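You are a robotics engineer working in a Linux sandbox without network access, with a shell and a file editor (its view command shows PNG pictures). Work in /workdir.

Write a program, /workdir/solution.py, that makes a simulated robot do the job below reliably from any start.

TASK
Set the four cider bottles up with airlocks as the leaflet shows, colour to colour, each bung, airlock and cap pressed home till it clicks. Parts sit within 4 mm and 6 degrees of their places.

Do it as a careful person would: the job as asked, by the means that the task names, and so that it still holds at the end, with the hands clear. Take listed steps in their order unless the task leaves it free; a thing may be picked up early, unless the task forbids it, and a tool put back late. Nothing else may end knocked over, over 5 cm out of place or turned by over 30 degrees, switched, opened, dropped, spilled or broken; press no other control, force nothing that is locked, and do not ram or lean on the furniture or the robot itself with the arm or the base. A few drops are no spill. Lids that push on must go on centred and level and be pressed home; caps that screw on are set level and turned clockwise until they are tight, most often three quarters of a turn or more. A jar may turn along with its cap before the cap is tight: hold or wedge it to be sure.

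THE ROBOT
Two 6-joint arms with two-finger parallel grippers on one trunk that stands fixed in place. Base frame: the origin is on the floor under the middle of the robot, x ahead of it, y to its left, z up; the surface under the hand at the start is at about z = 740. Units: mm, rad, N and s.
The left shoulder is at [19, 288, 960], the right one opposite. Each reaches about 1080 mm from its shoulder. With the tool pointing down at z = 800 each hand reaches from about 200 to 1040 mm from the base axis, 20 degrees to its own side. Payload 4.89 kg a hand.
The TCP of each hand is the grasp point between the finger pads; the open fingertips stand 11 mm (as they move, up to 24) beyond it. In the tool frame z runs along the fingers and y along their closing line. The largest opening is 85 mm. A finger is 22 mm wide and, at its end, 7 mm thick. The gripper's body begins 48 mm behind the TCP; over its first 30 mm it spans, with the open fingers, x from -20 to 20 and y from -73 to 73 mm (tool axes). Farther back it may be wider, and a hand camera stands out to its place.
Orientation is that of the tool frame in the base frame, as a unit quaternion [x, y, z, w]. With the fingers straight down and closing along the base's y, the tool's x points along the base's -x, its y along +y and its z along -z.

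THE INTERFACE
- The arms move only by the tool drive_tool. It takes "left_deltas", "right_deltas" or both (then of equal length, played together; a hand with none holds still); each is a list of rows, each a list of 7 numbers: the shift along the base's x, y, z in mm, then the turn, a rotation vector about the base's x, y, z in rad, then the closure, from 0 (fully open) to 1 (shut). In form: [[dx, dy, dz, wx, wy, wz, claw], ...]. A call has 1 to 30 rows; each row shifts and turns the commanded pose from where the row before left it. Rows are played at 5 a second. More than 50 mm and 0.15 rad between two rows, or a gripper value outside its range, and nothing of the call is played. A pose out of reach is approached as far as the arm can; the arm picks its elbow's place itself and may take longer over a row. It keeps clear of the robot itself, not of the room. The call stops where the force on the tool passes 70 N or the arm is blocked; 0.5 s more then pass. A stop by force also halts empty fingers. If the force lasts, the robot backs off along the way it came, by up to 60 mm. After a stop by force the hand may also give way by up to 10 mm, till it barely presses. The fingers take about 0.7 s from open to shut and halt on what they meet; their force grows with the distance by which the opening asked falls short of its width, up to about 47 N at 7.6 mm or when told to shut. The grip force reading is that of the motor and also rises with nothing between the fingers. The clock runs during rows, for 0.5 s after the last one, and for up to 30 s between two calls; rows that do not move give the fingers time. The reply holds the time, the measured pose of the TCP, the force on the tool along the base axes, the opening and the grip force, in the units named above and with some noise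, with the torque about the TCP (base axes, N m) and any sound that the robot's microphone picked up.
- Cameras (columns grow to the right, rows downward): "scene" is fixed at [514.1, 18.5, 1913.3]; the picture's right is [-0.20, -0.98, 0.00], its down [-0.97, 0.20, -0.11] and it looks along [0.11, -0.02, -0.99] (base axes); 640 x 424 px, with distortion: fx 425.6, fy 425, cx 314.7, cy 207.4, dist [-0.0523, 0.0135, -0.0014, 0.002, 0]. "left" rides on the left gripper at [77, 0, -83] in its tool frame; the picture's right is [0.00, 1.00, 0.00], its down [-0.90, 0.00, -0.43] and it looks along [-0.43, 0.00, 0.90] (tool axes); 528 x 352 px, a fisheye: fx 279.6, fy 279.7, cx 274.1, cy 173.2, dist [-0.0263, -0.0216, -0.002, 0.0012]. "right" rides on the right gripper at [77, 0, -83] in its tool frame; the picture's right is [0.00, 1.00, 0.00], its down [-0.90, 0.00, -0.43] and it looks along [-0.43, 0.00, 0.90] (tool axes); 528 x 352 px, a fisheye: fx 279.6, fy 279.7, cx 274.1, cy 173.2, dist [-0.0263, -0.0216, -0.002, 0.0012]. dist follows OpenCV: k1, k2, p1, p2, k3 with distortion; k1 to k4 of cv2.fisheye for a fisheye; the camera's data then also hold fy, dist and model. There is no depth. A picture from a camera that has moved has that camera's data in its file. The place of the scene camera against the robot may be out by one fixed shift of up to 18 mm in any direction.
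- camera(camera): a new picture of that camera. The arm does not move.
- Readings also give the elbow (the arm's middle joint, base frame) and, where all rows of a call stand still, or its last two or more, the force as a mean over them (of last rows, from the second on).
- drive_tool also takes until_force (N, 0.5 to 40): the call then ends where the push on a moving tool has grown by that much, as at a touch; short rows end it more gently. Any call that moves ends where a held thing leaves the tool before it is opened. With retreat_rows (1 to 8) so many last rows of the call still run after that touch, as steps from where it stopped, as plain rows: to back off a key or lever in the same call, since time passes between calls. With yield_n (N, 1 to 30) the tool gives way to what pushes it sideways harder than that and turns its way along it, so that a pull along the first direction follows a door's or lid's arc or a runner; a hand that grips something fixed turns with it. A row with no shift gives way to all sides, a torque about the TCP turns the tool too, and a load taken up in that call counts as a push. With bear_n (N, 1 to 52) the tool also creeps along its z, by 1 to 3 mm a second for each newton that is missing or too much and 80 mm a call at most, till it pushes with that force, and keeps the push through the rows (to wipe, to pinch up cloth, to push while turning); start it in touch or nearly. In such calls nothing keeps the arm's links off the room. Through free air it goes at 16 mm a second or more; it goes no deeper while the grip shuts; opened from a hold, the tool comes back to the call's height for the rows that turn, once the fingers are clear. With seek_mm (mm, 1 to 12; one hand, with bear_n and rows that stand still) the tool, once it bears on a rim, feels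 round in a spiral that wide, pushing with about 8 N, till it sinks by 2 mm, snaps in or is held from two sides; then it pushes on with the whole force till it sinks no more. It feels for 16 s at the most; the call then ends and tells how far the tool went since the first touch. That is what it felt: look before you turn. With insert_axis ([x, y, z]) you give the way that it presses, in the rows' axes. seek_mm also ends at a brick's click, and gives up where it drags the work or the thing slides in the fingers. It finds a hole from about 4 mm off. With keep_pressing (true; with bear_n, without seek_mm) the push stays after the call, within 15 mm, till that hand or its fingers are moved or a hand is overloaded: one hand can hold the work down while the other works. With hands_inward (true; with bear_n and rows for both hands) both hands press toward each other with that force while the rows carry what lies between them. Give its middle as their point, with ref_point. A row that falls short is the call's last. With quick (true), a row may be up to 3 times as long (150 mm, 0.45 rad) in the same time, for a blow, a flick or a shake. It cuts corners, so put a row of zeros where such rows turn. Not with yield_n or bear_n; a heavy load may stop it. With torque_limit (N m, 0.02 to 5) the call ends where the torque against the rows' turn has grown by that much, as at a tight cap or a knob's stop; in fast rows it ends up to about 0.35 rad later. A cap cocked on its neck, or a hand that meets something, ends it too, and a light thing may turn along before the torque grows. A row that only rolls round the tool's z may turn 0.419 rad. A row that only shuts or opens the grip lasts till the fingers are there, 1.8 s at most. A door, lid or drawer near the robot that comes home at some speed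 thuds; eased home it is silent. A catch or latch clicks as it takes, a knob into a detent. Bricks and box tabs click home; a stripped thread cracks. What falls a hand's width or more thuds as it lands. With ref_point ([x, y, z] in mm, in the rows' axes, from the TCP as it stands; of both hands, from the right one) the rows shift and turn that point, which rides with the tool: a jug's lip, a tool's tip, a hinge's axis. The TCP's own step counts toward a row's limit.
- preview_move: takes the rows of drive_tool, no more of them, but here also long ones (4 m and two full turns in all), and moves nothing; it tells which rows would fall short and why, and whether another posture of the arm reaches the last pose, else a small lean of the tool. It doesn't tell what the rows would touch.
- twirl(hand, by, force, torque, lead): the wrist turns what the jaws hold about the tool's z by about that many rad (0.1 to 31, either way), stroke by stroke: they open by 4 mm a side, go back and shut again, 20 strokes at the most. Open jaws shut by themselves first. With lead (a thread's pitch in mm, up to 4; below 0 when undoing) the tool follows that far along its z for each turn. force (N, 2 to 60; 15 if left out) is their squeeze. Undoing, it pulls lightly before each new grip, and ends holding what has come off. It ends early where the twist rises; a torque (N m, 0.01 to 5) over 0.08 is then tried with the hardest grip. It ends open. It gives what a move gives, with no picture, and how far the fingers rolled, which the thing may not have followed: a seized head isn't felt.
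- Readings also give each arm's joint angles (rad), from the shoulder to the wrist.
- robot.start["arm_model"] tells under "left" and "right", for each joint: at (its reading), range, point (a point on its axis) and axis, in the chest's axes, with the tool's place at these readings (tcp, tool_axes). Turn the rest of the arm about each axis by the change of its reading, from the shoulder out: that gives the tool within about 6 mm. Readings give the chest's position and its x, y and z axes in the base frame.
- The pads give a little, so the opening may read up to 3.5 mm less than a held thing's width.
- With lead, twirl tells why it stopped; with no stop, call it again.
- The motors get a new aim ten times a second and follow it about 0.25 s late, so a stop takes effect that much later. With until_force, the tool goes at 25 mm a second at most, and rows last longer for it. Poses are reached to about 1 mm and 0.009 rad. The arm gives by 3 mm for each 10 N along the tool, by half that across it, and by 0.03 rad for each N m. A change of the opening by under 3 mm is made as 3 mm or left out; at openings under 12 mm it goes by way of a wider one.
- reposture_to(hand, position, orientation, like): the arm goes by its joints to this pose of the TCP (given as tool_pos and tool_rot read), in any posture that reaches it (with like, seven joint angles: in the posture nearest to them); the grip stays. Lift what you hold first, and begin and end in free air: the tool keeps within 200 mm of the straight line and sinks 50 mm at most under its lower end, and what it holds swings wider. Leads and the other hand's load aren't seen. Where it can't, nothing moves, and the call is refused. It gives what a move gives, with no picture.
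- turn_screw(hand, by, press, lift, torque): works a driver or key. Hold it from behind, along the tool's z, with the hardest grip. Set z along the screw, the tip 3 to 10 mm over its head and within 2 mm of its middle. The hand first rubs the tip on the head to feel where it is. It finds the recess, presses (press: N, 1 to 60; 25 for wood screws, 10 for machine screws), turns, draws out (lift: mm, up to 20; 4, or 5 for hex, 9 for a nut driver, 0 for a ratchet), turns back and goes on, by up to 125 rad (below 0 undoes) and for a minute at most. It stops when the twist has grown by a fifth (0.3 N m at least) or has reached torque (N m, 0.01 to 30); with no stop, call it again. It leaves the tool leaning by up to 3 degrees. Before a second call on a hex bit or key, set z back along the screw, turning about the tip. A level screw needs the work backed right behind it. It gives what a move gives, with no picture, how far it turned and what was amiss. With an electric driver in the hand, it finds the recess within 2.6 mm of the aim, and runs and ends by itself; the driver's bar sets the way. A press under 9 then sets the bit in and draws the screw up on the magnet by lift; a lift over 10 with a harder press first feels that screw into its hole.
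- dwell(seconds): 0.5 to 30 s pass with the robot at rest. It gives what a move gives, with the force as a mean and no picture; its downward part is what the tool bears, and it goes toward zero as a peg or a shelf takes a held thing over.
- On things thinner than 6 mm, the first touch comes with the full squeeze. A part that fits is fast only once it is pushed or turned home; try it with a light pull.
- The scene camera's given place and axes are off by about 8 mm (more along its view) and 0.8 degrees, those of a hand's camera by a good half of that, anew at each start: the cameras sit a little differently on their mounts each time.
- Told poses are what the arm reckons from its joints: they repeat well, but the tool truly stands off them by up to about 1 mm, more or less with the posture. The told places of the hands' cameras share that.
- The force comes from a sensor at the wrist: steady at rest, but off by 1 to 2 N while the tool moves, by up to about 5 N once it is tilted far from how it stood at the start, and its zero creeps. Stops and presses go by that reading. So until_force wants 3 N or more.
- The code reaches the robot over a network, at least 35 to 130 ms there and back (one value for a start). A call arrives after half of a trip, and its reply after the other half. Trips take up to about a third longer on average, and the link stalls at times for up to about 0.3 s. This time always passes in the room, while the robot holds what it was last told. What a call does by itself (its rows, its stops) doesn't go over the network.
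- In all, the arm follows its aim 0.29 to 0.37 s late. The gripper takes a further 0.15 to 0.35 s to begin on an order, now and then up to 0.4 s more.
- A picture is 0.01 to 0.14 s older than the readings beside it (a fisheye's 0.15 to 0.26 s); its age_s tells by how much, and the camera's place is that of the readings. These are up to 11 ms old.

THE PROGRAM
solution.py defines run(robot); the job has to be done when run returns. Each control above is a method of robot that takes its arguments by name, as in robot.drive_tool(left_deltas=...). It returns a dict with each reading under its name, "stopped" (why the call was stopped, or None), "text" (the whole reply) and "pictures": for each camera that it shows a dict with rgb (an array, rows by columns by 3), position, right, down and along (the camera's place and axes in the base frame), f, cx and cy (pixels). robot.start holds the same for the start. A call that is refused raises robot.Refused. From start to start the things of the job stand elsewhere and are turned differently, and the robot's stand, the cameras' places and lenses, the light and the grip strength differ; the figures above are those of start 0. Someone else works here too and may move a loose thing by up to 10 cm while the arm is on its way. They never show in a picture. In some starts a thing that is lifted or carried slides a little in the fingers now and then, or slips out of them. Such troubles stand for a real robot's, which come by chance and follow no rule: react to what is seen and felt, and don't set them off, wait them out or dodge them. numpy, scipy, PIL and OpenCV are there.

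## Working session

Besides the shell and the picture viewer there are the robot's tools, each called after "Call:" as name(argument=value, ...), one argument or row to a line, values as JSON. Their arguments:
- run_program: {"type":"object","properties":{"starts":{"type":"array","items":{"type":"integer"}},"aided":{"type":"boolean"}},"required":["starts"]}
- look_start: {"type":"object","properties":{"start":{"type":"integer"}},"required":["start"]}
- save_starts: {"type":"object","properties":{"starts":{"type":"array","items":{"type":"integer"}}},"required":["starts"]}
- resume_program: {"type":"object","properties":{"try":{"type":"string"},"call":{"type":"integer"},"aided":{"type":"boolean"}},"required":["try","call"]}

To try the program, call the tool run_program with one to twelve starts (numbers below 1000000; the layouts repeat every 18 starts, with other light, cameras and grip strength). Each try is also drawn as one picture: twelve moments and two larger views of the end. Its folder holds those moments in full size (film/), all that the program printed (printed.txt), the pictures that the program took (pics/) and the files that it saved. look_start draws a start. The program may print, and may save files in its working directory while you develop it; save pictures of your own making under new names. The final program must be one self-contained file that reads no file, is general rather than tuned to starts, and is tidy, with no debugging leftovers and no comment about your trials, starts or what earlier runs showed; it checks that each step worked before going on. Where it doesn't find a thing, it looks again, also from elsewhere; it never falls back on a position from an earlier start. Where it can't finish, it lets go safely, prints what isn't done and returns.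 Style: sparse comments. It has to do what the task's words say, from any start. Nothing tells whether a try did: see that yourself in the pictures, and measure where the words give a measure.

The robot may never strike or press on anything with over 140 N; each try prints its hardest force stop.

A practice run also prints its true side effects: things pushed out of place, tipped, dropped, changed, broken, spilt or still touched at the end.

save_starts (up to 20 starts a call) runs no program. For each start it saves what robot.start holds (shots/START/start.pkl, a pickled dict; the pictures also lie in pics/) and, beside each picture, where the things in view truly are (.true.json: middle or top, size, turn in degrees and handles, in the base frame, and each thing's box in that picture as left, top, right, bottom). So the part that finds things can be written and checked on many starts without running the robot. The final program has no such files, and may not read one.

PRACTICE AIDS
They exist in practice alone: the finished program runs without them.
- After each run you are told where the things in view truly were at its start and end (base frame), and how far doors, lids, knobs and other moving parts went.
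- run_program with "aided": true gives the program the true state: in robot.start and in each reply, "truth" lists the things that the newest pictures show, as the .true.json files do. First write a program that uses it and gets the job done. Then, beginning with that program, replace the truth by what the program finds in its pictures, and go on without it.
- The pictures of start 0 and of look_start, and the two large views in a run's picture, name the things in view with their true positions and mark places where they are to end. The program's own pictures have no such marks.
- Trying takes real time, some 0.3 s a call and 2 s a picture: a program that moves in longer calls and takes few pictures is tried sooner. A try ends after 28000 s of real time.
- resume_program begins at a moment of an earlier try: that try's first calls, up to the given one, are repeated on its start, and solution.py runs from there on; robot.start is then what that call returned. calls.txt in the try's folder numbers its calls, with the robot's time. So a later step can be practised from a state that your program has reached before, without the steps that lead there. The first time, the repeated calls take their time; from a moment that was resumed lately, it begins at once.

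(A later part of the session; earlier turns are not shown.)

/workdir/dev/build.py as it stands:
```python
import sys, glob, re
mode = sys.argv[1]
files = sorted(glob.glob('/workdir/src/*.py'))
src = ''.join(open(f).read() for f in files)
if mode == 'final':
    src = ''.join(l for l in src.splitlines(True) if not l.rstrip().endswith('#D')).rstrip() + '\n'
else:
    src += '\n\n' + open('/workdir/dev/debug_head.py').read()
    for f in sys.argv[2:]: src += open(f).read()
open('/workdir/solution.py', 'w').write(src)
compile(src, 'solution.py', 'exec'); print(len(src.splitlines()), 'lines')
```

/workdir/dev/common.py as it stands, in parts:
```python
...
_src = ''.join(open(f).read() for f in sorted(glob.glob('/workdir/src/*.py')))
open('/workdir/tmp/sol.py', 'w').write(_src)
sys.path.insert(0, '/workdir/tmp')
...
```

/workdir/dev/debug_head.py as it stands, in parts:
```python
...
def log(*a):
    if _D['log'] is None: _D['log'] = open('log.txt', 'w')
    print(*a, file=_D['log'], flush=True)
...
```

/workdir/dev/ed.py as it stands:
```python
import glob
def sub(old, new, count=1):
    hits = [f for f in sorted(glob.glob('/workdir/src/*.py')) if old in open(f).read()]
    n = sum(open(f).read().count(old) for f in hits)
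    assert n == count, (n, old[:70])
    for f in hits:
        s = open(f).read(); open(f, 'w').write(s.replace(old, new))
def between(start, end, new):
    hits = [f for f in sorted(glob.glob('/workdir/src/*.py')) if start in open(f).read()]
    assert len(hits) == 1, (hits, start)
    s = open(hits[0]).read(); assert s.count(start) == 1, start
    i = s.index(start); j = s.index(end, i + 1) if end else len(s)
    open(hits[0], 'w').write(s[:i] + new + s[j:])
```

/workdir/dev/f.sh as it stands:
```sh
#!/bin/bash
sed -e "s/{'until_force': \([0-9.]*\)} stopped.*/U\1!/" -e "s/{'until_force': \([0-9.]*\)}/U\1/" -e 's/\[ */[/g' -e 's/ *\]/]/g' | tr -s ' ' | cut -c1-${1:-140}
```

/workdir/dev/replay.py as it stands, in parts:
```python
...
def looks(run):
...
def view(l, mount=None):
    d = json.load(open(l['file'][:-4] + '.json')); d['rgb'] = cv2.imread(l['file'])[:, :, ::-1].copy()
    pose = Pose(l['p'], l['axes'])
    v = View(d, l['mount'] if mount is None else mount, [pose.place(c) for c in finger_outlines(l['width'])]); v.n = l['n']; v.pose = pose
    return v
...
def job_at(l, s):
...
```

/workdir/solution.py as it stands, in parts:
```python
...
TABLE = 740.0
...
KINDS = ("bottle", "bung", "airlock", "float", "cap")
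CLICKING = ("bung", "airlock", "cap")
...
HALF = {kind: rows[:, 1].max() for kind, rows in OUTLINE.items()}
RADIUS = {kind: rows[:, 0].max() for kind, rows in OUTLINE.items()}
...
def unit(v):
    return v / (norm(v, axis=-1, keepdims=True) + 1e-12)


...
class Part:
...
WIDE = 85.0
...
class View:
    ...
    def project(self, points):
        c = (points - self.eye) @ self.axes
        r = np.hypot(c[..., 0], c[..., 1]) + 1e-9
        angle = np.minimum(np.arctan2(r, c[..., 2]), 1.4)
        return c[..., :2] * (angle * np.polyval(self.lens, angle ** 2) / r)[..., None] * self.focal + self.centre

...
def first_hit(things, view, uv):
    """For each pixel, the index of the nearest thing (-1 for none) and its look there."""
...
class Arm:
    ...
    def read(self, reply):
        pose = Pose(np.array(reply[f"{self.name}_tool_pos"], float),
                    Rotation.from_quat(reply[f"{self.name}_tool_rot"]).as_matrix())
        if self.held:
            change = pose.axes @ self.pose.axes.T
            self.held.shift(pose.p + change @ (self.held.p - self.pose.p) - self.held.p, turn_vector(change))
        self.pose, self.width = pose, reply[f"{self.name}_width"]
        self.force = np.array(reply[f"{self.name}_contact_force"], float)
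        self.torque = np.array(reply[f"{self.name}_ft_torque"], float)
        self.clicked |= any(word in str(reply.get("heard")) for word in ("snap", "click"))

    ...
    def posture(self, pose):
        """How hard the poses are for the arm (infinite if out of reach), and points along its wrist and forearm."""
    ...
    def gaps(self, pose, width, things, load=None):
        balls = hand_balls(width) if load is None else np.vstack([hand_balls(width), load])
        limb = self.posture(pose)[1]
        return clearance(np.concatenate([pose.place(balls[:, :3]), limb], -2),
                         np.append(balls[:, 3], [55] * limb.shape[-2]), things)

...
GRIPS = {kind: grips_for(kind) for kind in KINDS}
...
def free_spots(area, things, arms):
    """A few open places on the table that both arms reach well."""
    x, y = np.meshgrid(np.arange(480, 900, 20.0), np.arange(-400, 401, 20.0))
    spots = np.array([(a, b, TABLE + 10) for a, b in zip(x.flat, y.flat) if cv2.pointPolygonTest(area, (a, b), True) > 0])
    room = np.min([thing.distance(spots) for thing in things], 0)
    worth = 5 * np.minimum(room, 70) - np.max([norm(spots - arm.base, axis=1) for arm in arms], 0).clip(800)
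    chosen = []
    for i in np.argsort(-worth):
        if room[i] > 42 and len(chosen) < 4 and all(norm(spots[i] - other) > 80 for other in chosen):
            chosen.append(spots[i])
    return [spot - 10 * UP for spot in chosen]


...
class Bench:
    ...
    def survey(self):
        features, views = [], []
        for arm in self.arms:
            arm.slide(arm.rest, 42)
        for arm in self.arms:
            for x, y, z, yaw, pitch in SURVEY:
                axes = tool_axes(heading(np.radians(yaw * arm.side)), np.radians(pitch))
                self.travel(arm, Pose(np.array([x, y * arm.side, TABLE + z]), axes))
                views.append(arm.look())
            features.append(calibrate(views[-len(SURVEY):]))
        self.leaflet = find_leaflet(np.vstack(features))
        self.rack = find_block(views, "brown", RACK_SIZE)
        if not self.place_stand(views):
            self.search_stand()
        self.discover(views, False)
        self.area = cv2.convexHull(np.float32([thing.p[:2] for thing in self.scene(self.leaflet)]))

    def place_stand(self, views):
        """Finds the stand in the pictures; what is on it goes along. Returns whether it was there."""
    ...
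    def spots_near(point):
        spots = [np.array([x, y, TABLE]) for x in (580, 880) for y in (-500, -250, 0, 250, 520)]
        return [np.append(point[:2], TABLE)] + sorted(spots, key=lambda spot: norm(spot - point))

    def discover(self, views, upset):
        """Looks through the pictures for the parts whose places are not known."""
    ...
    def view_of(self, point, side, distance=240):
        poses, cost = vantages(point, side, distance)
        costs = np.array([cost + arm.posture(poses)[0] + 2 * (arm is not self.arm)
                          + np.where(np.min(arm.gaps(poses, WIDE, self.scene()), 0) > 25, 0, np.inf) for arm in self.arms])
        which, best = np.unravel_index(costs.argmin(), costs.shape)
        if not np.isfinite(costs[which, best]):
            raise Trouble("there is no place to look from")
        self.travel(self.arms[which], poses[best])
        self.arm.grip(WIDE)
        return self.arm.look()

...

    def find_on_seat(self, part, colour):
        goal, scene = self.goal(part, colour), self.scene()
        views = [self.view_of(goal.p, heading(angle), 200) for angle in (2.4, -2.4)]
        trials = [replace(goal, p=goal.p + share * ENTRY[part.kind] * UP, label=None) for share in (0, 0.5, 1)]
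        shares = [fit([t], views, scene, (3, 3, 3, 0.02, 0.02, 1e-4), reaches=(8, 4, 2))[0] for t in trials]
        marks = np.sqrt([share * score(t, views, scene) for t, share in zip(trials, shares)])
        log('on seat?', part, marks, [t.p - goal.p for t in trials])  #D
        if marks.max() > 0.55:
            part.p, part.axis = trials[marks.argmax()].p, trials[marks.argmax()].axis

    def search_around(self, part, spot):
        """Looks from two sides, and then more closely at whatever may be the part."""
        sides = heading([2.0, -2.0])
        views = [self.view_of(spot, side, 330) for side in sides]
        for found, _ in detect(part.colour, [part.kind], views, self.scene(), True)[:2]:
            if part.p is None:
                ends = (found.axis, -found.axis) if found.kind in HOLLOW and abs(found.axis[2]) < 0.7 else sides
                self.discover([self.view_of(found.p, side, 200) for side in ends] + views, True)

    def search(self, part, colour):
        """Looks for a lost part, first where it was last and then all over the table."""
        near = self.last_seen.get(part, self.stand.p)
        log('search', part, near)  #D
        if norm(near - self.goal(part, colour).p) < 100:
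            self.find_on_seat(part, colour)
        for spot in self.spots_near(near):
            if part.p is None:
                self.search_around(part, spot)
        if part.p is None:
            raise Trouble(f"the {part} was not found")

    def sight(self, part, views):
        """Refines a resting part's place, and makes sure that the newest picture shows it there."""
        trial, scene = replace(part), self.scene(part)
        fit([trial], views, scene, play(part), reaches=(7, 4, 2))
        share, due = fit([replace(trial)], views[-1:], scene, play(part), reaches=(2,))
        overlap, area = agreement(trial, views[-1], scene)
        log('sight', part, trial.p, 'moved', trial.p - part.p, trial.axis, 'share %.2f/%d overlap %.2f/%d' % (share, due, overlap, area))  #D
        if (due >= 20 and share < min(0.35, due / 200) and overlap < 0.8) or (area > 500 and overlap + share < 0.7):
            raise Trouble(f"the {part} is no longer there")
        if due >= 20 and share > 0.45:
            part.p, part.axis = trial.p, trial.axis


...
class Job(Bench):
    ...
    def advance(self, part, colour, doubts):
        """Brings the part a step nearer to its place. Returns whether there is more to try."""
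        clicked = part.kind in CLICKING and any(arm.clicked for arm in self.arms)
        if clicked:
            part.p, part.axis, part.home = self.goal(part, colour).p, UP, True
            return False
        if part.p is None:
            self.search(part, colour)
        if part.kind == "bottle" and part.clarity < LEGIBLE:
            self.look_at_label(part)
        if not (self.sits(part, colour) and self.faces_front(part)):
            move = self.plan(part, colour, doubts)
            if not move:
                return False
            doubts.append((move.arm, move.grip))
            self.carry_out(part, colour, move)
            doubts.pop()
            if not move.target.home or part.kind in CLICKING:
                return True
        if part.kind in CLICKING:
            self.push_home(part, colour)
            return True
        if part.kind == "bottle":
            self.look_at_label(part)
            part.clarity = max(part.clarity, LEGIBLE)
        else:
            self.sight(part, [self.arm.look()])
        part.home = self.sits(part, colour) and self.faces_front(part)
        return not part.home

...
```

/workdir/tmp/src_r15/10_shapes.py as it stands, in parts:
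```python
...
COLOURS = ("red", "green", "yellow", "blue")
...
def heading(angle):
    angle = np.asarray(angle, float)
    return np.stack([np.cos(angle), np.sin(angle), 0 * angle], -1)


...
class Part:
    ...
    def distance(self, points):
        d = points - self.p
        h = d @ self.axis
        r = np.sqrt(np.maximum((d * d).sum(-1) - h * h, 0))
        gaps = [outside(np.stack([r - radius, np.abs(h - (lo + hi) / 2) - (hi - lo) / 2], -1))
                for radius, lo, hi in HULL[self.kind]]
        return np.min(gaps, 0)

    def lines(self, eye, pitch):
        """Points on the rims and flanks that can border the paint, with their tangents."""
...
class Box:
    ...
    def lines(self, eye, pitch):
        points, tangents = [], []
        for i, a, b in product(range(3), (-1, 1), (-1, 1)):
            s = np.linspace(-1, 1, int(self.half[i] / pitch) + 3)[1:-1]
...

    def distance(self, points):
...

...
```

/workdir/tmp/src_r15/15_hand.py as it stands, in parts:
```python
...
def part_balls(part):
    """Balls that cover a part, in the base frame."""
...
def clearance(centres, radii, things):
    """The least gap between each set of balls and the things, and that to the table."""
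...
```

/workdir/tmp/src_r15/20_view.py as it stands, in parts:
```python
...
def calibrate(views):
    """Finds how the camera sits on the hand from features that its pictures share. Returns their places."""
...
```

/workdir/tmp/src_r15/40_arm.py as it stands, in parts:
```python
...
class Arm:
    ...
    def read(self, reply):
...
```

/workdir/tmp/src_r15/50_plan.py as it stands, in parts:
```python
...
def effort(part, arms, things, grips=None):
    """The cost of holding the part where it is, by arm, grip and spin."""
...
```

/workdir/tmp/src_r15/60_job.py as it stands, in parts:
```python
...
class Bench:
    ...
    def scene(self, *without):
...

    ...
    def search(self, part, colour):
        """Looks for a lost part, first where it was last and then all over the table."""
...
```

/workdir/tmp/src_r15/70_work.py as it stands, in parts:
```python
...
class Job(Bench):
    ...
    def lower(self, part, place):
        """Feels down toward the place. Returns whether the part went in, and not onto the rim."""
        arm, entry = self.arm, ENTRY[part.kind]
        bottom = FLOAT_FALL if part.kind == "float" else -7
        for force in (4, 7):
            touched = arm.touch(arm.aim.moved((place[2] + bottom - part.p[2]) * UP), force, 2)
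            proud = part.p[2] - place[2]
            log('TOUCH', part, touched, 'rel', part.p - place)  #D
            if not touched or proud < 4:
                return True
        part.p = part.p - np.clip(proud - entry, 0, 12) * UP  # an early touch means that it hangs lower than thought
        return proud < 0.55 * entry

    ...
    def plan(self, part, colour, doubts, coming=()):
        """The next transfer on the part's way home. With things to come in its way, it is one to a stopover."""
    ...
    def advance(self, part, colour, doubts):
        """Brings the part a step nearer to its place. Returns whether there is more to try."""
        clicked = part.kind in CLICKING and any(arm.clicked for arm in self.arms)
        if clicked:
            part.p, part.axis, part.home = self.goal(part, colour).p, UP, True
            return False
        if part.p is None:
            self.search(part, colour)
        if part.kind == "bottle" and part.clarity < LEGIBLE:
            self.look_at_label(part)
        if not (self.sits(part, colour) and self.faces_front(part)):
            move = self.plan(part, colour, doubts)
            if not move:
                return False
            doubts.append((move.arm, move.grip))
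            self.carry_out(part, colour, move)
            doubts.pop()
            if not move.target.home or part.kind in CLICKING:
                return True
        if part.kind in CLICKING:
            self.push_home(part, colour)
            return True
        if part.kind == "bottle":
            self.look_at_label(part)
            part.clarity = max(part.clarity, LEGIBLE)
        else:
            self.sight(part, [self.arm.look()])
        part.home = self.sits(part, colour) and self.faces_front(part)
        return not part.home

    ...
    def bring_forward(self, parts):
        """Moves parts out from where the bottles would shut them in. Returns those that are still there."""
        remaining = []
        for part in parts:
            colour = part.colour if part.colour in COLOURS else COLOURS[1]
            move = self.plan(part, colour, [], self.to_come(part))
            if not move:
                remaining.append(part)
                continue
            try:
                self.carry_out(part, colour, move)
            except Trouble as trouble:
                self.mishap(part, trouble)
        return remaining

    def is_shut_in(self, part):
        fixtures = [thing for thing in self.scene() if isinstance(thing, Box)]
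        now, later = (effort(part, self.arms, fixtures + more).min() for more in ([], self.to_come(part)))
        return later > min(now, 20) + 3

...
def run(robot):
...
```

```bash
cd /workdir && grep -v "^   \..* t[0-9]" runs/017_start49/log.txt | grep -B62 -A20 "white float was not found" | awk '/ look /{printf "%s ", $1; next} {print}' | dev/f.sh 250 | tail -22; echo; grep -v "^   \." runs/017_start52/log.txt | awk '/TUMBLE white float 60/{p=1} /TUMBLE red cap/{p=0} p' | dev/f.sh 150; grep -h "TOUCH white" runs/017_start51/log.txt | dev/f.sh
```

```text
PLAN white float [522. -89. 758.] left h21 w21 [0. 320. 340.] [756. 58. 942.] home 0.0
.874 sight white float [522.61 -89.57 758.] moved [0.13 -0.08 -0.] [0. -0. 1.] share 0.94/35 overlap 0.97/855
.882 hold white float moved(tool) [0.46 0.49 -0.41] axis [0. 0. 1.] [0.06 -0.02 1.] share 0.00 first 0.33 w 20.9
seat yellow airlock [756.54 57.22 817.] moved [0.8 -0.33 0.] share 0.57/175
.884 hold white float moved(tool) [-11.85 -0.01 2.01] axis [0. 0. 1.] [-0.43 0.16 0.89] share 0.00 first 0.24 w 20.9
seat yellow airlock [756.33 57.4 817.] moved [-0.22 0.18 0.] share 0.52/191
TOUCH white float False rel [0.37 -0.39 11.4]
SEATED white float rel [0.37 -0.39 11.4] False
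.890 sight white float [757.08 57.04 930.] moved [0.75 -0.36 -0.] [0. -0. 1.] share 1.00/33 overlap 0.98/774
TUMBLE white float 60 [600. 20. 795.84]
.895 sight white float [573.62 352.71 758.] moved [-0.03 0.38 -0.] [-0. 0. 1.] share 0.97/38 overlap 0.97/906
TROUBLE xx white float tumbled
search white float [599.16 20.71 795.94]
.909 .913 .917 .921 .925 .929 .933 .937 .943 .949 .955 .961 .967 .971 .977 .985 .989 .993 .1000 .1004 .1008 .1012 .1016 .1023 .1030 .1034 .1041 .1045 TROUBLE the white float was not found
search white float [599.16 20.71 795.94]
.1050 .1054 .1058 .1062 .1066 .1070 .1077 .1083 found white float [533.32 54.18 758.] [-0. 0. -1.] 0.42 True
.1089 .1093 found white float [535.29 51.99 758.] [0. 0. -1.] 0.58 True
found white float [1000.76 291.1 750.5] [-0.53 0.84 0.] 0.46 False
found white float [861. 70.48 758.] [-0. 0. 1.] 0.43 False
PLAN white float [535. 52. 758.] left h-16 w21 [135. 240. 0.] [600. -80. 750.] stop 13.5
.1099 sight white float [534.26 54.27 758.] moved [-1.03 2.28 0.] [0. -0. -1.] share 0.76/25 overlap 0.57/276
.1107 hold white float moved(tool) [-3.33 -0.75 -0.31] axis [0.5 -0.87 0.] [0.5 -0.87 0.01] share 0.56 first 0.56 w 20.3

TUMBLE white float 60 [580. 100. 795.84]
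sight white float [539.6 25.95 758.] moved [-0.28 0.11 -0.] [0. 0. 1.] share 0.97/39 overlap 0.98/944
TROUBLE xx white float tumbled
search white float [579.93 99.89 795.23]
found white float [565.6 82.91 750.5] [-0.64 -0.77 -0.] 0.87 True
PLAN white float [566. 83. 750.] left h16 w21 [45. 0. 350.] [732. -27. 942.] home 5.8
sight white float [565.58 82.52 750.5] moved [-0.03 -0.4 0.] [-0.64 -0.77 -0.] share 0.98/54 overlap 0.95/1641
hold white float moved(tool) [0.09 0.21 -0.07] axis [0. -0. 1.] [0.01 -0.01 1.] share 0.68 first 0.68 w 20.8
seat blue airlock [731.68 -27.25 817.] moved [0.09 -0.4 -0.] share 0.54/221
hold white float moved(tool) [-1.25 -0.11 0.] axis [0. 0.01 1.] [-0.01 0.01 1.] share 0.59 first 0.59 w 20.8
seat blue airlock [732.06 -27.31 817.] moved [0.39 -0.05 0.] share 0.61/245
TOUCH white float True rel [0.51 0.14 21.25]
TOUCH white float True rel [0.46 0.15 21.27]
hold white float moved(tool) [0.27 0.17 -0.03] axis [0. 0. 1.] [0.01 -0. 1.] share 0.71 first 0.71 w 20.8
seat blue airlock [732.03 -27.24 817.] moved [-0.03 0.07 0.] share 0.60/243
TOUCH white float True rel [-1.31 0.39 21.23]
TOUCH white float True rel [-1.4 0.49 21.21]
hold white float moved(tool) [0.33 0.07 0.01] axis [-0. -0.01 1.] [0. -0.01 1.] share 0.82 first 0.82 w 20.8
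seat blue airlock [731.8 -27.49 817.] moved [-0.23 -0.25 0.] share 0.58/246
TOUCH white float True rel [0.54 -1.29 20.85]
TOUCH white float True rel [0.4 -1.23 20.88]
SEATED white float rel [0.4 -1.23 20.88] False
sight white float [732.93 -29.41 930.] moved [1.14 -1.91 0.] [-0. -0. 1.] share 1.00/31 overlap 0.87/298
TOUCH white float True rel [0.06 0.4 19.97]
TOUCH white float True rel [-0.13 0.49 19.94]
TOUCH white float True rel [-0.26 -0.36 20.]
TOUCH white float True rel [-0.36 -0.36 19.9]
TOUCH white float False rel [0.28 0.05 11.26]
TOUCH white float True rel [-0.12 -0.14 20.7]
TOUCH white float True rel [-0.22 -0.22 20.66]
```

```bash
cd /workdir && cat > dev/t_rel.py <<'EOF'
import glob,re,sys,numpy as np
from collections import defaultdict
np.set_printoptions(suppress=True,precision=1,linewidth=200)
T=defaultdict(list);H=defaultdict(list)
for f in sorted(glob.glob(f'/workdir/runs/{sys.argv[1]}_start*/log.txt')):
    s=f.split('start')[1].split('/')[0]
    for l in open(f):
        w=l.split()
        if l.startswith('TOUCH'): T[w[2]].append((float(re.search(r'rel \[(.*?)\]',l).group(1).split()[2]),s+w[1][0]))
        if l.startswith('hold') and float(re.search(r'share ([0-9.]+)',l).group(1))>0:
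            a=[np.array(x.split(),float) for x in re.findall(r'\[(.*?)\]',l)]
            H[w[2]].append((round(float(np.linalg.norm(a[0])),1),round(float(np.degrees(np.linalg.norm(a[1]-a[2])))),s+w[1][0]))
for k,v in T.items(): v.sort(); print(k,len(v),'med',v[len(v)//2][0],v[:3],v[-7:])
for k,v in H.items(): print(k,sorted(v)[-4:],sorted(v,key=lambda x:x[1])[-4:])
EOF
python dev/t_rel.py '01[45]'
```

```text
bottle 62 med 0.24 [(-0.35, '53y'), (-0.18, '36g'), (-0.18, '43y')] [(1.85, '36b'), (1.97, '44b'), (2.25, '44g'), (15.01, '50g'), (15.5, '50g'), (15.56, '44y'), (15.68, '39r')]
bung 48 med 0.88 [(-2.26, '36g'), (-0.34, '39r'), (-0.24, '39y')] [(1.2, '44y'), (1.24, '50y'), (1.25, '47g'), (1.4, '45b'), (1.4, '50g'), (1.56, '44r'), (1.58, '45y')]
airlock 52 med 1.38 [(-0.55, '50b'), (0.22, '47r'), (0.49, '46b')] [(1.84, '43r'), (1.84, '52g'), (2.22, '45r'), (17.58, '53r'), (18.11, '51b'), (18.65, '53g'), (20.16, '47y')]
float 48 med 11.5 [(10.77, '51w'), (10.87, '53w'), (11.0, '47w')] [(11.8, '49w'), (11.9, '36w'), (11.9, '53w'), (11.95, '47w'), (11.98, '43w'), (12.2, '49w'), (12.3, '50w')]
cap 48 med 1.42 [(0.21, '45g'), (0.7, '52r'), (0.82, '45r')] [(1.63, '46y'), (1.63, '51b'), (1.64, '39b'), (1.65, '36g'), (1.65, '43r'), (1.65, '51g'), (1.68, '49r')]
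bottle [(0.8, 1, '50g'), (0.9, 1, '52r'), (1.0, 1, '47r'), (1.1, 0, '36b')] [(0.3, 1, '53g'), (0.3, 1, '53g'), (0.2, 1, '53b'), (0.2, 2, '50g')]
bung [(1.0, 1, '45g'), (1.1, 2, '47g'), (1.1, 2, '49g'), (4.2, 1, '36g')] [(0.7, 2, '47y'), (1.1, 2, '49g'), (0.8, 2, '49b'), (0.7, 2, '51b')]
airlock [(1.0, 1, '45y'), (1.3, 0, '45r'), (1.4, 1, '51r'), (1.5, 1, '52b')] [(0.3, 1, '53y'), (0.5, 1, '53b'), (0.2, 1, '53b'), (0.9, 2, '50b')]
float [(1.0, 1, '45w'), (1.0, 1, '53w'), (1.0, 1, '53w'), (1.1, 1, '53w')] [(0.2, 1, '53w'), (0.5, 1, '53w'), (0.8, 2, '46w'), (0.5, 2, '46w')]
cap [(0.7, 1, '52r'), (0.7, 1, '53r'), (1.0, 1, '36y'), (1.0, 1, '45y')] [(0.5, 2, '45b'), (0.4, 2, '47b'), (0.4, 2, '39b'), (0.5, 2, '53y')]
```

```bash
cd /workdir && awk '/PLAN green bottle/{p=1} /PLAN yellow bottle|label yellow/{p=0} p' runs/015_start50/log.txt | grep -v "look\|^sight" | grep -B1 "^[A-Za-z]" | grep -v "^--" | dev/f.sh 150; grep -h -B1 "TOUCH.*\(yellow bottle\)" runs/014_start44/log.txt | dev/f.sh;  grep -h -B1 "TOUCH.*\(red airlock\|green airlock\)" runs/015_start53/log.txt | dev/f.sh
```

```text
PLAN green bottle [728. 662. 805.] left h54 w33 [0. 170. 170.] [755. 192. 817.] home 0.1
 .135 t218 l n7 [754.6 192.8 957.6] e [0. 0.3 -0.3] 0.004 F [-0.5 -0.3 -4.2] T [0.04 -0.07 0.] w 33.3 
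hold green bottle moved(tool) [0.05 0.19 0.02] axis [-0. 0. 1.] [-0.03 0. 1.] share 0.77 first 0.77 w 33.3
 .137 t220 l n5 [755.5 191.9 913.3] e [-0.3 -0.3 0.3] 0.003 F [0. -0.6 -3.9] T [0.08 0. 0.01] w 33.3 
hold green bottle moved(tool) [-0.6 0.31 -0.03] axis [-0. 0. 1.] [-0.01 -0. 1.] share 0.77 first 0.77 w 33.3
 .140 t223 l n18 [756.3 192. 898.5] e [0.8 -0. 22.2] 0.001 F [0.7 -0.5 -4.4] T [0.07 0.09 -0.02] w 33.3 U4!
TOUCH green bottle True rel [0.85 -0.12 15.5]
 .141 t226 l n13 [756. 191.6 883.5] e [-0.3 -0.4 7.5] 0.003 F [-0.2 -0.4 -1.6] T [0.06 -0.03 0.01] w 33.3 U7!
TOUCH green bottle True rel [0.67 -0.66 0.5]
SEATED green bottle rel [0.67 -0.66 0.5] False
 .148 t236 l n1 [693. 192.5 953.3] e [-0. 0.5 -0.] 0.005 F [-0.2 -0.3 -1.] T [0.08 -0.09 0.] w 85.2 
label green bottle -179.8 0.88 -> -176.6 0.85
PLAN green bottle [754. 192. 817.] left h54 w33 [0. 170. 170.] [755. 192. 817.] home 0.2
 .165 t258 l n2 [754.5 192.2 958.1] e [-0.1 -0.3 0.2] 0.004 F [0. -0.5 -4.6] T [0.06 0. -0.01] w 33.6 
hold green bottle moved(tool) [-0.8 0.2 -0.02] axis [0. -0. 1.] [-0.02 0. 1.] share 0.72 first 0.72 w 33.6
 .167 t259 l n5 [755.5 192.2 913.1] e [0.8 -0.1 0.] 0.001 F [0.1 -0.6 -4.] T [0.07 0.01 0.01] w 33.6 
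hold green bottle moved(tool) [0.39 -0.02 0.01] axis [-0. 0. 1.] [-0. 0. 1.] share 0.73 first 0.73 w 33.6
 .170 t263 l n18 [755.7 192.5 898.1] e [0.3 0.2 22.1] 0.004 F [-0.1 -0.6 -4.5] T [0.07 -0.02 -0.01] w 33.6 U4!
TOUCH green bottle True rel [0.63 0.27 15.01]
 .171 t266 l n13 [755.5 192.5 883.7] e [-0.2 0. 7.6] 0.006 F [0.2 -0.2 -1.8] T [0.04 0.01 0.02] w 33.6 U7!
TOUCH green bottle True rel [0.02 0.18 0.61]
SEATED green bottle rel [0.02 0.18 0.61] False
 .178 t276 l n1 [693.4 191.2 953.6] e [0.3 -0.7 0.2] 0.002 F [0. 0.1 -0.8] T [0.03 -0.04 -0.02] w 84.9 
label green bottle -179.9 0.85 -> -179.8 0.91
 .203 t318 l n18 [802.2 -43.1 900.3] e [0.7 0.1 22.4] 0.003 F [1.1 -0.6 -3.6] T [0.07 0.2 0.04] w 33.2 U4!
TOUCH yellow bottle True rel [0.59 0.26 15.56]
 .204 t321 l n13 [802.1 -43.3 885.1] e [-0.1 -0.2 7.4] 0.006 F [2.1 -1.3 -1.4] T [-0.04 0.15 0.07] w 33.2 U7!
TOUCH yellow bottle True rel [0.78 -0.19 0.37]
 .461 t752 r n17 [698.7 170.5 949.5] e [1. 0.4 24.2] 0.004 F [2.3 -0.2 1.7] T [-0.03 0.37 0.22] w 33.2 U4!
TOUCH red airlock True rel [1.09 0.46 17.58]
 .462 t756 r n14 [698.5 170.3 932.7] e [-0.2 -0.2 7.8] 0.003 F [2.7 -0.2 3.9] T [0.03 0.33 0.24] w 33.2 U7!
TOUCH red airlock True rel [0.9 0.21 0.77]
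--
 .505 t827 r n17 [692.1 82.4 951.7] e [0.6 0.1 25.9] 0.002 F [2.4 -0.9 2.1] T [-0.02 0.43 0.24] w 33.2 U4!
TOUCH green airlock True rel [0.63 0.1 18.65]
 .506 t831 r n14 [692. 82.6 934.1] e [-0.1 0.2 8.] 0.005 F [2.3 -0.4 4.3] T [0.01 0.4 0.27] w 33.2 U7!
TOUCH green airlock True rel [0.64 0.27 1.11]
```

```bash
cd /workdir/dev && python - <<'EOF'
from ed import *
sub('''            if not touched or proud < 4:
                return True
''','''            if not touched or proud < 4:
                return touched or part.kind != "bottle"
''')
sub("return proud < 0.55 * entry","return proud < max(0.55 * entry, entry - 12)")
sub('''            if not move:
                return False
            doubts.append''','''            if not move:
                return self.make_room(part)
            doubts.append''')
sub('''    def is_shut_in(self, part):''','''    def make_room(self, part):
        """Moves loose neighbours out of the fingers' way. Returns whether there were any to move."""
        near = [p for p in self.parts if p in self.scene(part) and not p.home and p.distance(part.p) < 65]
        return len(self.bring_forward(near)) < len(near)

    def is_shut_in(self, part):''')
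sub('''"""Moves parts out from where the bottles would shut them in. Returns those that are still there."""''','''"""Moves parts to open places where the bottles won't shut them in. Returns those that can't be had yet."""''')
EOF
cat /workdir/runs/01[2457]_start*/log.txt | grep "^   \..* t[0-9]" | sed -e 's/.* w [0-9.]* //' -e "s/{'until_force': [0-9.]*}//" -e 's/[0-9.]\+/N/g' | cut -c1-150 | sort | uniq -c | sort -rn | head -20; nproc; free -g | head -2
cat > t_moved.py <<'EOF'
from replay import *
sol.log = sol.log_plan = lambda *a: None
rng=np.random.default_rng(int(sys.argv[1].split('start')[1])); run=sys.argv[1]; s=int(run.split('start')[1])
L=looks(run); lines=open(f'/workdir/runs/{run}/log.txt').read().splitlines(); out=[]; tot=0
for i,a in enumerate(lines):
    if not a.startswith('PLAN'): continue
    n=next(int(b.split()[0][1:]) for b in lines[i:] if ' look ' in b); j=job_at(L[n],s); w=a.split()
    p0=np.array(a.split('[')[1].split(']')[0].split(),float)
    part=min((p for p in j.parts if p.p is not None),key=lambda p:norm(p.p-p0))
    colour=part.colour if part.colour in COLOURS else min(COLOURS,key=lambda c:len(j.stacks[c]))
    k=0
    for _ in range(30):
        part.p=p0+rng.uniform(70,100)*heading(rng.uniform(0,6.28))
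        b=part_balls(part)
        if clearance(b[:,:3],b[:,3],j.scene(part))[0]<8 or not np.isfinite(effort(part,j.arms,[]).min()): continue
        m=j.plan(part,colour,[]); tot+=1
        if not m or m.cost>40:
            fixed=[t for t in j.scene(part) if isinstance(t,Box) or t.home]
            out.append('%s%s st%.0f rk%.0f lf%.0f%s'%(part.kind,part.p[:2].round(),j.stand.distance(part.p),j.rack.distance(part.p),j.leaflet.distance(part.p),' loose' if np.isfinite(effort(part,j.arms,fixed).min()) else ''))
        k+=1
        if k==2: break
print(s,tot,out)
EOF
```

```text
  15993   
    259   snap
    241  stopped in row N (left hand): the force on the tool changed by as much as was asked; the commanded pose now l 
    130  stopped in row N (right hand): the force on the tool changed by as much as was asked; the commanded pose now  
    116  stopped in row N (right hand): the force on the tool changed by as much as was asked; the commanded pose now l 
    116  stopped in row N (left hand): the force on the tool changed by as much as was asked; the commanded pose now li 
     18  stopped in row N (left hand): the held thing left the tool; the commanded pose is now the measured one 
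      5  stopped in row N (right hand): the held thing left the tool; the commanded pose is now the measured one 
      2   thud
      1  stopped in row N (left hand): the held thing left the tool; the commanded pose is now the measured one thud
2
               total        used        free      shared  buff/cache   available
Mem:               3           0           3           0           0           3
```

```bash
cd /workdir/dev && python -c "import common" && sed -i "s|^open('/workdir/tmp/sol.py', 'w').write(_src)|if open('/workdir/tmp/sol.py').read() != _src: open('/workdir/tmp/sol.py', 'w').write(_src)|" common.py && (ls ../runs | grep "01[245]_" | OMP_NUM_THREADS=1 OPENBLAS_NUM_THREADS=1 xargs -P2 -n1 python t_moved.py > ../tmp/moved.txt 2>&1); cat ../tmp/moved.txt
```

```text
Still running in the background as job /tmp/bash_jobs.1000/32779847b1cd (pid 27099).
```

```bash
cd /workdir; grep -h -B2 -A2 "left the tool" runs/01[457]_start*/log.txt | awk 'BEGIN{RS="--\n"} !/PUSHED/' | sed 's/stopped in row.*left the tool.*/LEFT/' | dev/f.sh 130 | head -50
```

```text
sight green bung [730.12 572.46 753.] moved [0.18 0.19 0.] [-0. -0. 1.] share 0.83/133 overlap 0.95/4983
 .287 t440 l n1 [730.1 572.5 779.5] e [0.2 0.2 1.3] 0.002 F [0.3 0.4 2.1] T [-0.05 0.1 0.] w 24.3 
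 .288 t442 l n5 [729.7 572.2 808.] e [-0.2 -0.1 -0.2] 0.002 F [0.1 0.8 -1.] T [-0.13 0.01 -0.01] w 0.0 LEFT
TROUBLE the green bung is not in the hand
 .289 t443 l n1 [729.7 572.2 808.1] e [0. 0. 0.1] 0.000 F [0.1 0.8 -0.8] T [-0.11 0.01 -0.02] w 12.0 

sight red bottle [658.94 392.42 805.] moved [-0.01 0.01 -0.] [-0. -0. 1.] share 0.97/93 overlap 0.91/2061
 .133 t226 l n1 [657.7 395.4 873.2] e [-0.1 0.1 0.2] 0.004 F [-1.2 0.4 0.5] T [-0.03 -0.11 0.] w 33.5 
 .134 t228 l n5 [657.7 394.9 903.] e [-0.1 -0.4 -0.] 0.002 F [0.1 0.3 -0.3] T [-0.04 0.01 -0.04] w 0.0 LEFT
TROUBLE the red bottle is not in the hand
 .135 t229 l n1 [657.7 395. 903.1] e [0. 0.1 0.1] 0.000 F [0. 0.2 -0.2] T [-0.03 -0.01 -0.04] w 12.0 

 .229 t383 l n1 [742.5 336.5 871.1] e [0.4 -0. 0.1] 0.003 F [0.2 -0.5 0.3] T [0.02 0.09 -0.01] w 33.5 
 .230 t384 l n5 [742.1 336.6 900.5] e [0. 0.1 -0.5] 0.003 F [0. 0. -4.8] T [0.01 0. -0.03] w 33.5 
 .231 t386 l n6 [653.2 329.4 916.7] e [20.8 1. -4.2] 0.004 F [0.1 0.4 -0.4] T [-0.04 0.01 -0.02] w 0.0 LEFT
TROUBLE the yellow bottle is not in the hand
 .232 t388 l n1 [653. 329.6 916.8] e [-0.2 0.2 0.1] 0.003 F [0.4 0.4 0.3] T [-0.04 0.04 -0.01] w 12.0 

 .752 t1296 l n9 [555.9 84.7 1021.7] e [-0.2 -0.3 -0.1] 0.003 F [0.4 4.1 0.8] T [-0.44 0.05 0.26] w 20.7 
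 .753 t1297 l n2 [556.2 84.7 1021.6] e [0.1 -0.3 -0.2] 0.003 F [0.4 3.6 1.1] T [-0.37 0.03 0.23] w 20.7 
 .754 t1299 l n11 [556.1 84.8 849.3] e [-0. -0.2 14.2] 0.006 F [0.4 3.6 2.1] T [-0.36 -0.03 0.24] w 0.0 LEFT
TROUBLE the white float is not in the hand
 .755 t1300 l n1 [556. 84.9 849.1] e [-0.1 0.1 -0.2] 0.003 F [0.4 3.4 1.7] T [-0.34 0. 0.22] w 12.0 
```

```bash
cat /workdir/tmp/moved.txt
```

```text
19 54 []
22 46 []
20 44 []
24 41 []
23 50 []
36 48 []
43 48 ['airlock[955. -37.] st47 rk93 lf91', 'airlock[954. -29.] st45 rk97 lf92']
44 45 []
30 48 ['float[891.  47.] st38 rk163 lf83']
45 46 []
46 42 []
47 44 []
39 41 []
50 44 []
49 42 []
51 42 ['airlock[920. 110.] st117 rk297 lf42 loose']
52 41 []
53 46 []
```

```bash
cd /workdir && for d in runs/01[245]_start*; do awk '/^PLAN|^label/{exit} /^found/{ if($NF=="True"){n++; if(m==""||$(NF-1)<m){m=$(NF-1);w=$2" "$3}} else if($(NF-1)>f){f=$(NF-1);g=$2" "$3} } END{printf "%s n%d min %s %s | false %s %s\n", FILENAME, n, m, w, f, g}' $d/log.txt | sed 's/runs.//;s/.log.txt//'; done; cd dev; cat > t_b.py <<'EOF'
from replay import *
for run in sorted(glob.glob('/workdir/runs/01[45]_start*')):
    L=list(looks(os.path.basename(run)).values())[:20]; r=[]
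    for h in (L[:10],L[10:]):
        m=np.zeros(6); r.append(len(calibrate([view(l,m) for l in h])))
    print(r,end=' ')
EOF
python t_b.py
```

```text
012_start19 n20 min 0.78 blue airlock | false  
012_start20 n20 min 0.74 red bottle | false  
012_start22 n20 min 0.76 yellow airlock | false  
012_start23 n20 min 0.74 green bottle | false  
012_start24 n20 min 0.68 green bottle | false  
012_start30 n20 min 0.54 red bung | false  
014_start36 n20 min 0.73 blue bung | false  
014_start43 n20 min 0.65 green bung | false  
014_start44 n20 min 0.73 green bottle | false  
014_start45 n20 min 0.71 yellow airlock | false 0.43 white float
014_start46 n20 min 0.76 yellow airlock | false  
014_start47 n20 min 0.74 yellow cap | false  
015_start39 n20 min 0.77 green airlock | false  
015_start49 n20 min 0.82 red bung | false  
015_start50 n20 min 0.70 red bung | false  
015_start51 n20 min 0.76 blue airlock | false  
015_start52 n20 min 0.80 yellow airlock | false  
015_start53 n20 min 0.80 red airlock | false  
[443, 629] [548, 469] [417, 731] [617, 546] [347, 467] [721, 885] [582, 857] [745, 461] [678, 437] [767, 626] [728, 460] [739, 798] 
```

```bash
cd /workdir/dev && python - <<'EOF'
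from ed import *
between('    def find_on_seat(self','        trials = [replace(goal','''    def find_on_seat(self, part, colour):
        """Looks whether a part that was lost near its seat has come to rest there."""
        goal, scene = self.goal(part, colour), self.scene()
        if part not in self.last_seen or norm(self.last_seen[part] - goal.p) > 110:
            return
        views = [self.view_of(goal.p, side, 200) for side in heading([2.4, -2.4])]
''')
sub('''    def search_around(self, part, spot):''','''    def search_around(self, part, spot, sides):''')
sub('''        sides = heading([2.0, -2.0])
''','')
between('    def search(self, part, colour):','    def sight(self','''    def search(self, part):
        """Looks for a lost part, first where it was last and then all over the table. Returns whether it is found."""
        spots = self.spots_near(self.last_seen.get(part, self.stand.p))
        if part.p is None: log('search', part, spots[0])  #D
        for sides, spot in product(heading([[2.0, -2.0], [3.1, 1.0]]), spots):
            if part.p is None:
                with suppress(Trouble):
                    self.search_around(part, spot, sides)
        return part.p is not None

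''')
sub('''        if part.p is None:
            self.search(part, colour)
''','''        if part.p is None:
            self.find_on_seat(part, colour)
            if not self.search(part):
                print(f"the {part} was not found")
                return False
''')
sub('''        self.discover(views, False)
''','''        self.discover(views, False)
        for part in self.parts:
            self.search(part)
''')
sub('''        clicked = part.kind in CLICKING and any(arm.clicked for arm in self.arms)
        if clicked:
''','''        if part.kind in CLICKING and any(arm.clicked for arm in self.arms):
''')
sub('''        self.torque = np.array(reply[f"{self.name}_ft_torque"], float)
''','''        self.torque = np.array(reply[f"{self.name}_ft_torque"], float)  #D
''')
EOF
cd .. && python dev/build.py final && awk 'length>120{print FILENAME":"NR": "$0}' solution.py; python - <<'EOF'
import ast,collections
t=ast.parse(open('/workdir/solution.py').read())
use=collections.Counter()
for n in ast.walk(t):
    if isinstance(n,ast.Name) and isinstance(n.ctx,ast.Load): use[n.id]+=1
    if isinstance(n,ast.Attribute) and isinstance(n.ctx,ast.Load): use[n.attr]+=1
import builtins
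defd=set(dir(builtins))
for n in ast.walk(t):
    names=[]
    if isinstance(n,(ast.FunctionDef,ast.ClassDef)): names=[n.name]
    if isinstance(n,ast.alias): names=[n.asname or n.name]
    if isinstance(n,ast.Name) and isinstance(n.ctx,ast.Store): names=[n.id]
    if isinstance(n,ast.Attribute) and isinstance(n.ctx,ast.Store): names=[n.attr]
    if isinstance(n,ast.arg): defd.add(n.arg)
    for x in names:
        defd.add(x)
        if not use[x] and x[0]!='_': print('unused',x)
for f in ast.walk(t):
    if isinstance(f,ast.FunctionDef):
        ld={n.id for n in ast.walk(f) if isinstance(n,ast.Name) and isinstance(n.ctx,ast.Load)}
        st={n.id for n in ast.walk(f) if isinstance(n,ast.Name) and isinstance(n.ctx,ast.Store)}|{a.arg for a in f.args.args}
        if st-ld-{'_','self'}: print(f.name,st-ld-{'_','self'})
print('undefined',{n.id for n in ast.walk(t) if isinstance(n,ast.Name)}-defd)
EOF
```

```text
1530 lines
solution.py:467:     who, look = first_hit(things, view, uv[:, None] + np.array([-2.5, -1.2, -0.12, 0.12, 1.2, 2.5])[:, None] * normal[:, None])
solution.py:528:     corners = np.array(list(product((-1, 1), repeat=3))) * [RADIUS[part.kind] + 3, RADIUS[part.kind] + 3, HALF[part.kind] + 3]
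solution.py:666:             sure = [part for part, quality in found if quality > 0.62 and not upset] + [t for t in scene if t.colour == colour]
solution.py:801:         cosine = np.clip((self.fore ** 2 + stretch ** 2 - self.upper ** 2) / (2 * self.fore * stretch), -1, 1)[..., None]
solution.py:906:     "airlock": [(0, 30, 0, 34, 0), (14, 44, 0, 34, 0.3), (-12, 16, 0, 34, 0.3), (0, 30, 6, 34, 1.5), (-45, -19, 0, 9.4, 2)],
solution.py:1008:     spots = np.array([(a, b, TABLE + 10) for a, b in zip(x.flat, y.flat) if cv2.pointPolygonTest(area, (a, b), True) > 0])
solution.py:1150:                           + np.where(np.min(arm.gaps(poses, WIDE, self.scene()), 0) > 25, 0, np.inf) for arm in self.arms])
solution.py:1381:         taking = effort(part, self.arms, things) + [[[doubts.count((a, g))] for g in GRIPS[part.kind]] for a in self.arms]
solution.py:1479:         return [self.goal(Part(kind, colour), colour) for kind in KINDS[:KINDS.index(part.kind) + 1] for colour in COLOURS]
solution.py:1508:         shut_in = [part for part in self.parts if part.kind != "bottle" and part.p is not None and self.is_shut_in(part)]
unused run
lines {'eye'}
undefined {'refusal'}
```

```bash
cd /workdir/dev && python - <<'EOF'
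from ed import *
sub('''    who, look = first_hit(things, view, uv[:, None] + np.array([-2.5, -1.2, -0.12, 0.12, 1.2, 2.5])[:, None] * normal[:, None])
''','''    probes = np.array([-2.5, -1.2, -0.12, 0.12, 1.2, 2.5])
    who, look = first_hit(things, view, uv[:, None] + probes[:, None] * normal[:, None])
''')
sub('''    corners = np.array(list(product((-1, 1), repeat=3))) * [RADIUS[part.kind] + 3, RADIUS[part.kind] + 3, HALF[part.kind] + 3]
    corners = view.project(part.p + corners @ np.array([u, v, part.axis]))
''','''    radius, half = RADIUS[part.kind] + 3, HALF[part.kind] + 3
    signs = np.array(list(product((-1, 1), repeat=3)))
    corners = view.project(part.p + signs @ np.array([radius * u, radius * v, half * part.axis]))
''')
sub('''            sure = [part for part, quality in found if quality > 0.62 and not upset] + [t for t in scene if t.colour == colour]
''','''            sure = [part for part, quality in found if quality > 0.62 and not upset]
            sure += [thing for thing in scene if thing.colour == colour]
''')
sub('''        cosine = np.clip((self.fore ** 2 + stretch ** 2 - self.upper ** 2) / (2 * self.fore * stretch), -1, 1)[..., None]
        back = unit(self.base - end)
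''','''        cosine = (self.fore ** 2 + stretch ** 2 - self.upper ** 2) / (2 * self.fore * stretch)
        cosine, back = np.clip(cosine, -1, 1)[..., None], unit(self.base - end)
''')
sub('''(-12, 16, 0, 34, 0.3), (0, 30, 6, 34, 1.5), (-45''','''(-12, 16, 0, 34, 0.3), (0, 30, 6, 34, 1.5),
                (-45''')
sub('''    x, y = np.meshgrid(np.arange(480, 900, 20.0), np.arange(-400, 401, 20.0))
    spots = np.array([(a, b, TABLE + 10) for a, b in zip(x.flat, y.flat) if cv2.pointPolygonTest(area, (a, b), True) > 0])
''','''    lattice = product(np.arange(480, 900, 20.0), np.arange(-400, 401, 20.0))
    spots = np.array([(*spot, TABLE + 10) for spot in lattice if cv2.pointPolygonTest(area, spot, True) > 0])
''')
sub('''        costs = np.array([cost + arm.posture(poses)[0] + 2 * (arm is not self.arm)
                          + np.where(np.min(arm.gaps(poses, WIDE, self.scene()), 0) > 25, 0, np.inf) for arm in self.arms])
''','''        roomy = [np.min(arm.gaps(poses, WIDE, self.scene()), 0) > 25 for arm in self.arms]
        costs = np.where(roomy, [cost + arm.posture(poses)[0] + 2 * (arm is not self.arm) for arm in self.arms], np.inf)
''')
sub('''        taking = effort(part, self.arms, things) + [[[doubts.count((a, g))] for g in GRIPS[part.kind]] for a in self.arms]
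''','''        failures = [[[doubts.count((arm, grip))] for grip in GRIPS[part.kind]] for arm in self.arms]
        taking = effort(part, self.arms, things) + failures
''')
sub('''        return [self.goal(Part(kind, colour), colour) for kind in KINDS[:KINDS.index(part.kind) + 1] for colour in COLOURS]
''','''        kinds = KINDS[:KINDS.index(part.kind) + 1]
        return [self.goal(Part(kind, colour), colour) for kind, colour in product(kinds, COLOURS)]
''')
sub('''        shut_in = [part for part in self.parts if part.kind != "bottle" and part.p is not None and self.is_shut_in(part)]
        for kind, colour in product(KINDS, 2 * COLOURS):
''','''        shut_in = [part for part in self.parts if self.is_shut_in(part)]
        for kind, colour in product(KINDS, 2 * COLOURS):  # what fails gets a second turn after its fellows
''')
sub('''    def is_shut_in(self, part):
''','''    def is_shut_in(self, part):
        if part.kind == "bottle" or part.p is None:
            return False
''')
EOF
timeout 500 python t_plan.py 015_start50 2>&1 | tail -5 | cut -c1-600; cd .. && python dev/build.py final && awk 'length>120' solution.py; grep -n "#" solution.py | cut -c1-170; grep -n "log(\|_D\|open(\|pickle\|trace\|snapshot" solution.py; sed -n '/^class Bench/,/^    def place_stand/p' solution.py | tail -32
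```

```text
missing [] True True
015_start50 82s [5, 5, 5, 5] rair:r+60(2.3) gair:r-90(10.0)> gair:l+30(1.2) yair:r+45(1.6) bair:r+45(1.5)
1538 lines
19:# Outlines of the turned parts about their middles: radius, height, look of the face that ends there.
36:# Cylinders that enclose each part: radius, from height, to height.
39:# Height of each part's middle over the table once it is home.
41:# How far each part sinks into or over the one below it.
126:        if self.kind == "float" and self.axis[2] < 0.7:  # only its lit upper side stands out
296:# Hue, its tolerance (degrees), and the strengths at which a pixel starts to count and counts in full.
584:# Other ways to rest than upright: the upward part of the axis, and the height of the middle.
587:# From this hollowness on, an end counts as the open one.
589:# Heights at which a patch of paint may lie on each part.
752:# The robot rounds each row to these steps.
904:# Ways to hold each part: the heights on it that the pads stay over (from above) or under (from below),
905:# how far they stay back from its axis, its width there, and a cost.
947:    if kind == "airlock":  # by its two ends, for when it lies along something
1059:# Where the left hand surveys from: x, y, height over the table, heading and pitch. The right hand mirrors it.
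1240:        for _ in range(1 if part.kind == "float" else 2):  # a float fades in the hand's shadow
1269:        if part.kind == "bung" and arm.width < 32:  # squashed, it has no known outline
1333:        part.p = part.p - np.clip(proud - entry, 0, 12) * UP  # an early touch means that it hangs lower than thought
1376:        with suppress(Trouble):  # the robot may take the push for a hold, and stop as it ends
1517:        for kind, colour in product(KINDS, 2 * COLOURS):  # what fails gets a second turn after its fellows
372:        tint = np.log(pixels[:, [0, 2]] / pixels[:, 1:2])
        if part.kind == "bottle":
            front = -self.stand.axes[:, 1]
            label = front if part.clarity >= LEGIBLE or front[0] < 0 else -front
        return replace(part, p=np.append(below[:2], TABLE + HOME[part.kind]), axis=UP, label=label, home=True)

    def travel(self, arm, pose):
        if arm is not self.arm:
            self.travel(self.arm, self.arm.rest)
            self.arm = arm
        idle = [Box(a.pose.p + 180 * UP, np.eye(3), np.array([120, 80, 200])) for a in self.arms if a is not arm]
        arm.travel(pose, self.scene(arm.held) + idle)

    def survey(self):
        features, views = [], []
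        for arm in self.arms:
            arm.slide(arm.rest, 42)
        for arm in self.arms:
            for x, y, z, yaw, pitch in SURVEY:
                axes = tool_axes(heading(np.radians(yaw * arm.side)), np.radians(pitch))
                self.travel(arm, Pose(np.array([x, y * arm.side, TABLE + z]), axes))
                views.append(arm.look())
            features.append(calibrate(views[-len(SURVEY):]))
        self.leaflet = find_leaflet(np.vstack(features))
        self.rack = find_block(views, "brown", RACK_SIZE)
        if not self.place_stand(views):
            self.search_stand()
        self.discover(views, False)
        for part in self.parts:
            self.search(part)
        self.area = cv2.convexHull(np.float32([thing.p[:2] for thing in self.scene(self.leaflet)]))

    def place_stand(self, views):
```

```bash
cd /workdir/dev && cat > t_b.py <<'EOF'
from replay import *
sol.log_plan=lambda p,m: print('plan',p,m and (m.arm.name,m.target.p,m.cost))
run='017_start46'; L=looks(run); lines=open(f'/workdir/runs/{run}/log.txt').read().splitlines()
i=next(i for i,l in enumerate(lines) if l.startswith('search red bung'))
ns=[int(l.split()[0][1:]) for l in lines[i:] if ' look ' in l][:4]
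j=job_at(L[ns[0]],46); it=iter(ns); real=j.view_of
j.travel=lambda *a:None
for a in j.arms: a.grip=lambda w:None; a.look=lambda: view(L[next(it)])
b=[p for p in j.parts if str(p)=='red bung'][0]; j.last_seen[b]=np.array([640,-80,800.])
def carry(part,c,m): part.p,part.axis=m.target.p,m.target.axis
j.carry_out=carry
print(j.advance(b,'red',[])); print(j.advance(b,'red',[]))
EOF
python t_b.py; cd ..; python dev/build.py final; rm -rf tmp/src_f1; cp -r src tmp/src_f1; python -c "
import random; random.seed(5); l=list(range(18)); random.shuffle(l); print([x+18*random.randrange(10,50000) for x in l], l)"
```

```text
search red bung [640. -80. 740.]
found red bung [609.27 -38.83 754.93] [-0.83  0.34  0.45] 0.83 True
plan red bung None
plan white float ('right', array([680., -60., 758.]), np.float64(7.67431284295099))
True
plan red bung ('right', array([854.02,  75.8 , 881.  ]), np.float64(1.177207764315587))
True
1538 lines
[677218, 294309, 15648, 862709, 255848, 481660, 329885, 214957, 459578, 188457, 898984, 85035, 163884, 729115, 728563, 524916, 149645, 156176] [4, 9, 6, 5, 14, 16, 17, 1, 2, 15, 10, 3, 12, 7, 13, 0, 11, 8]
```

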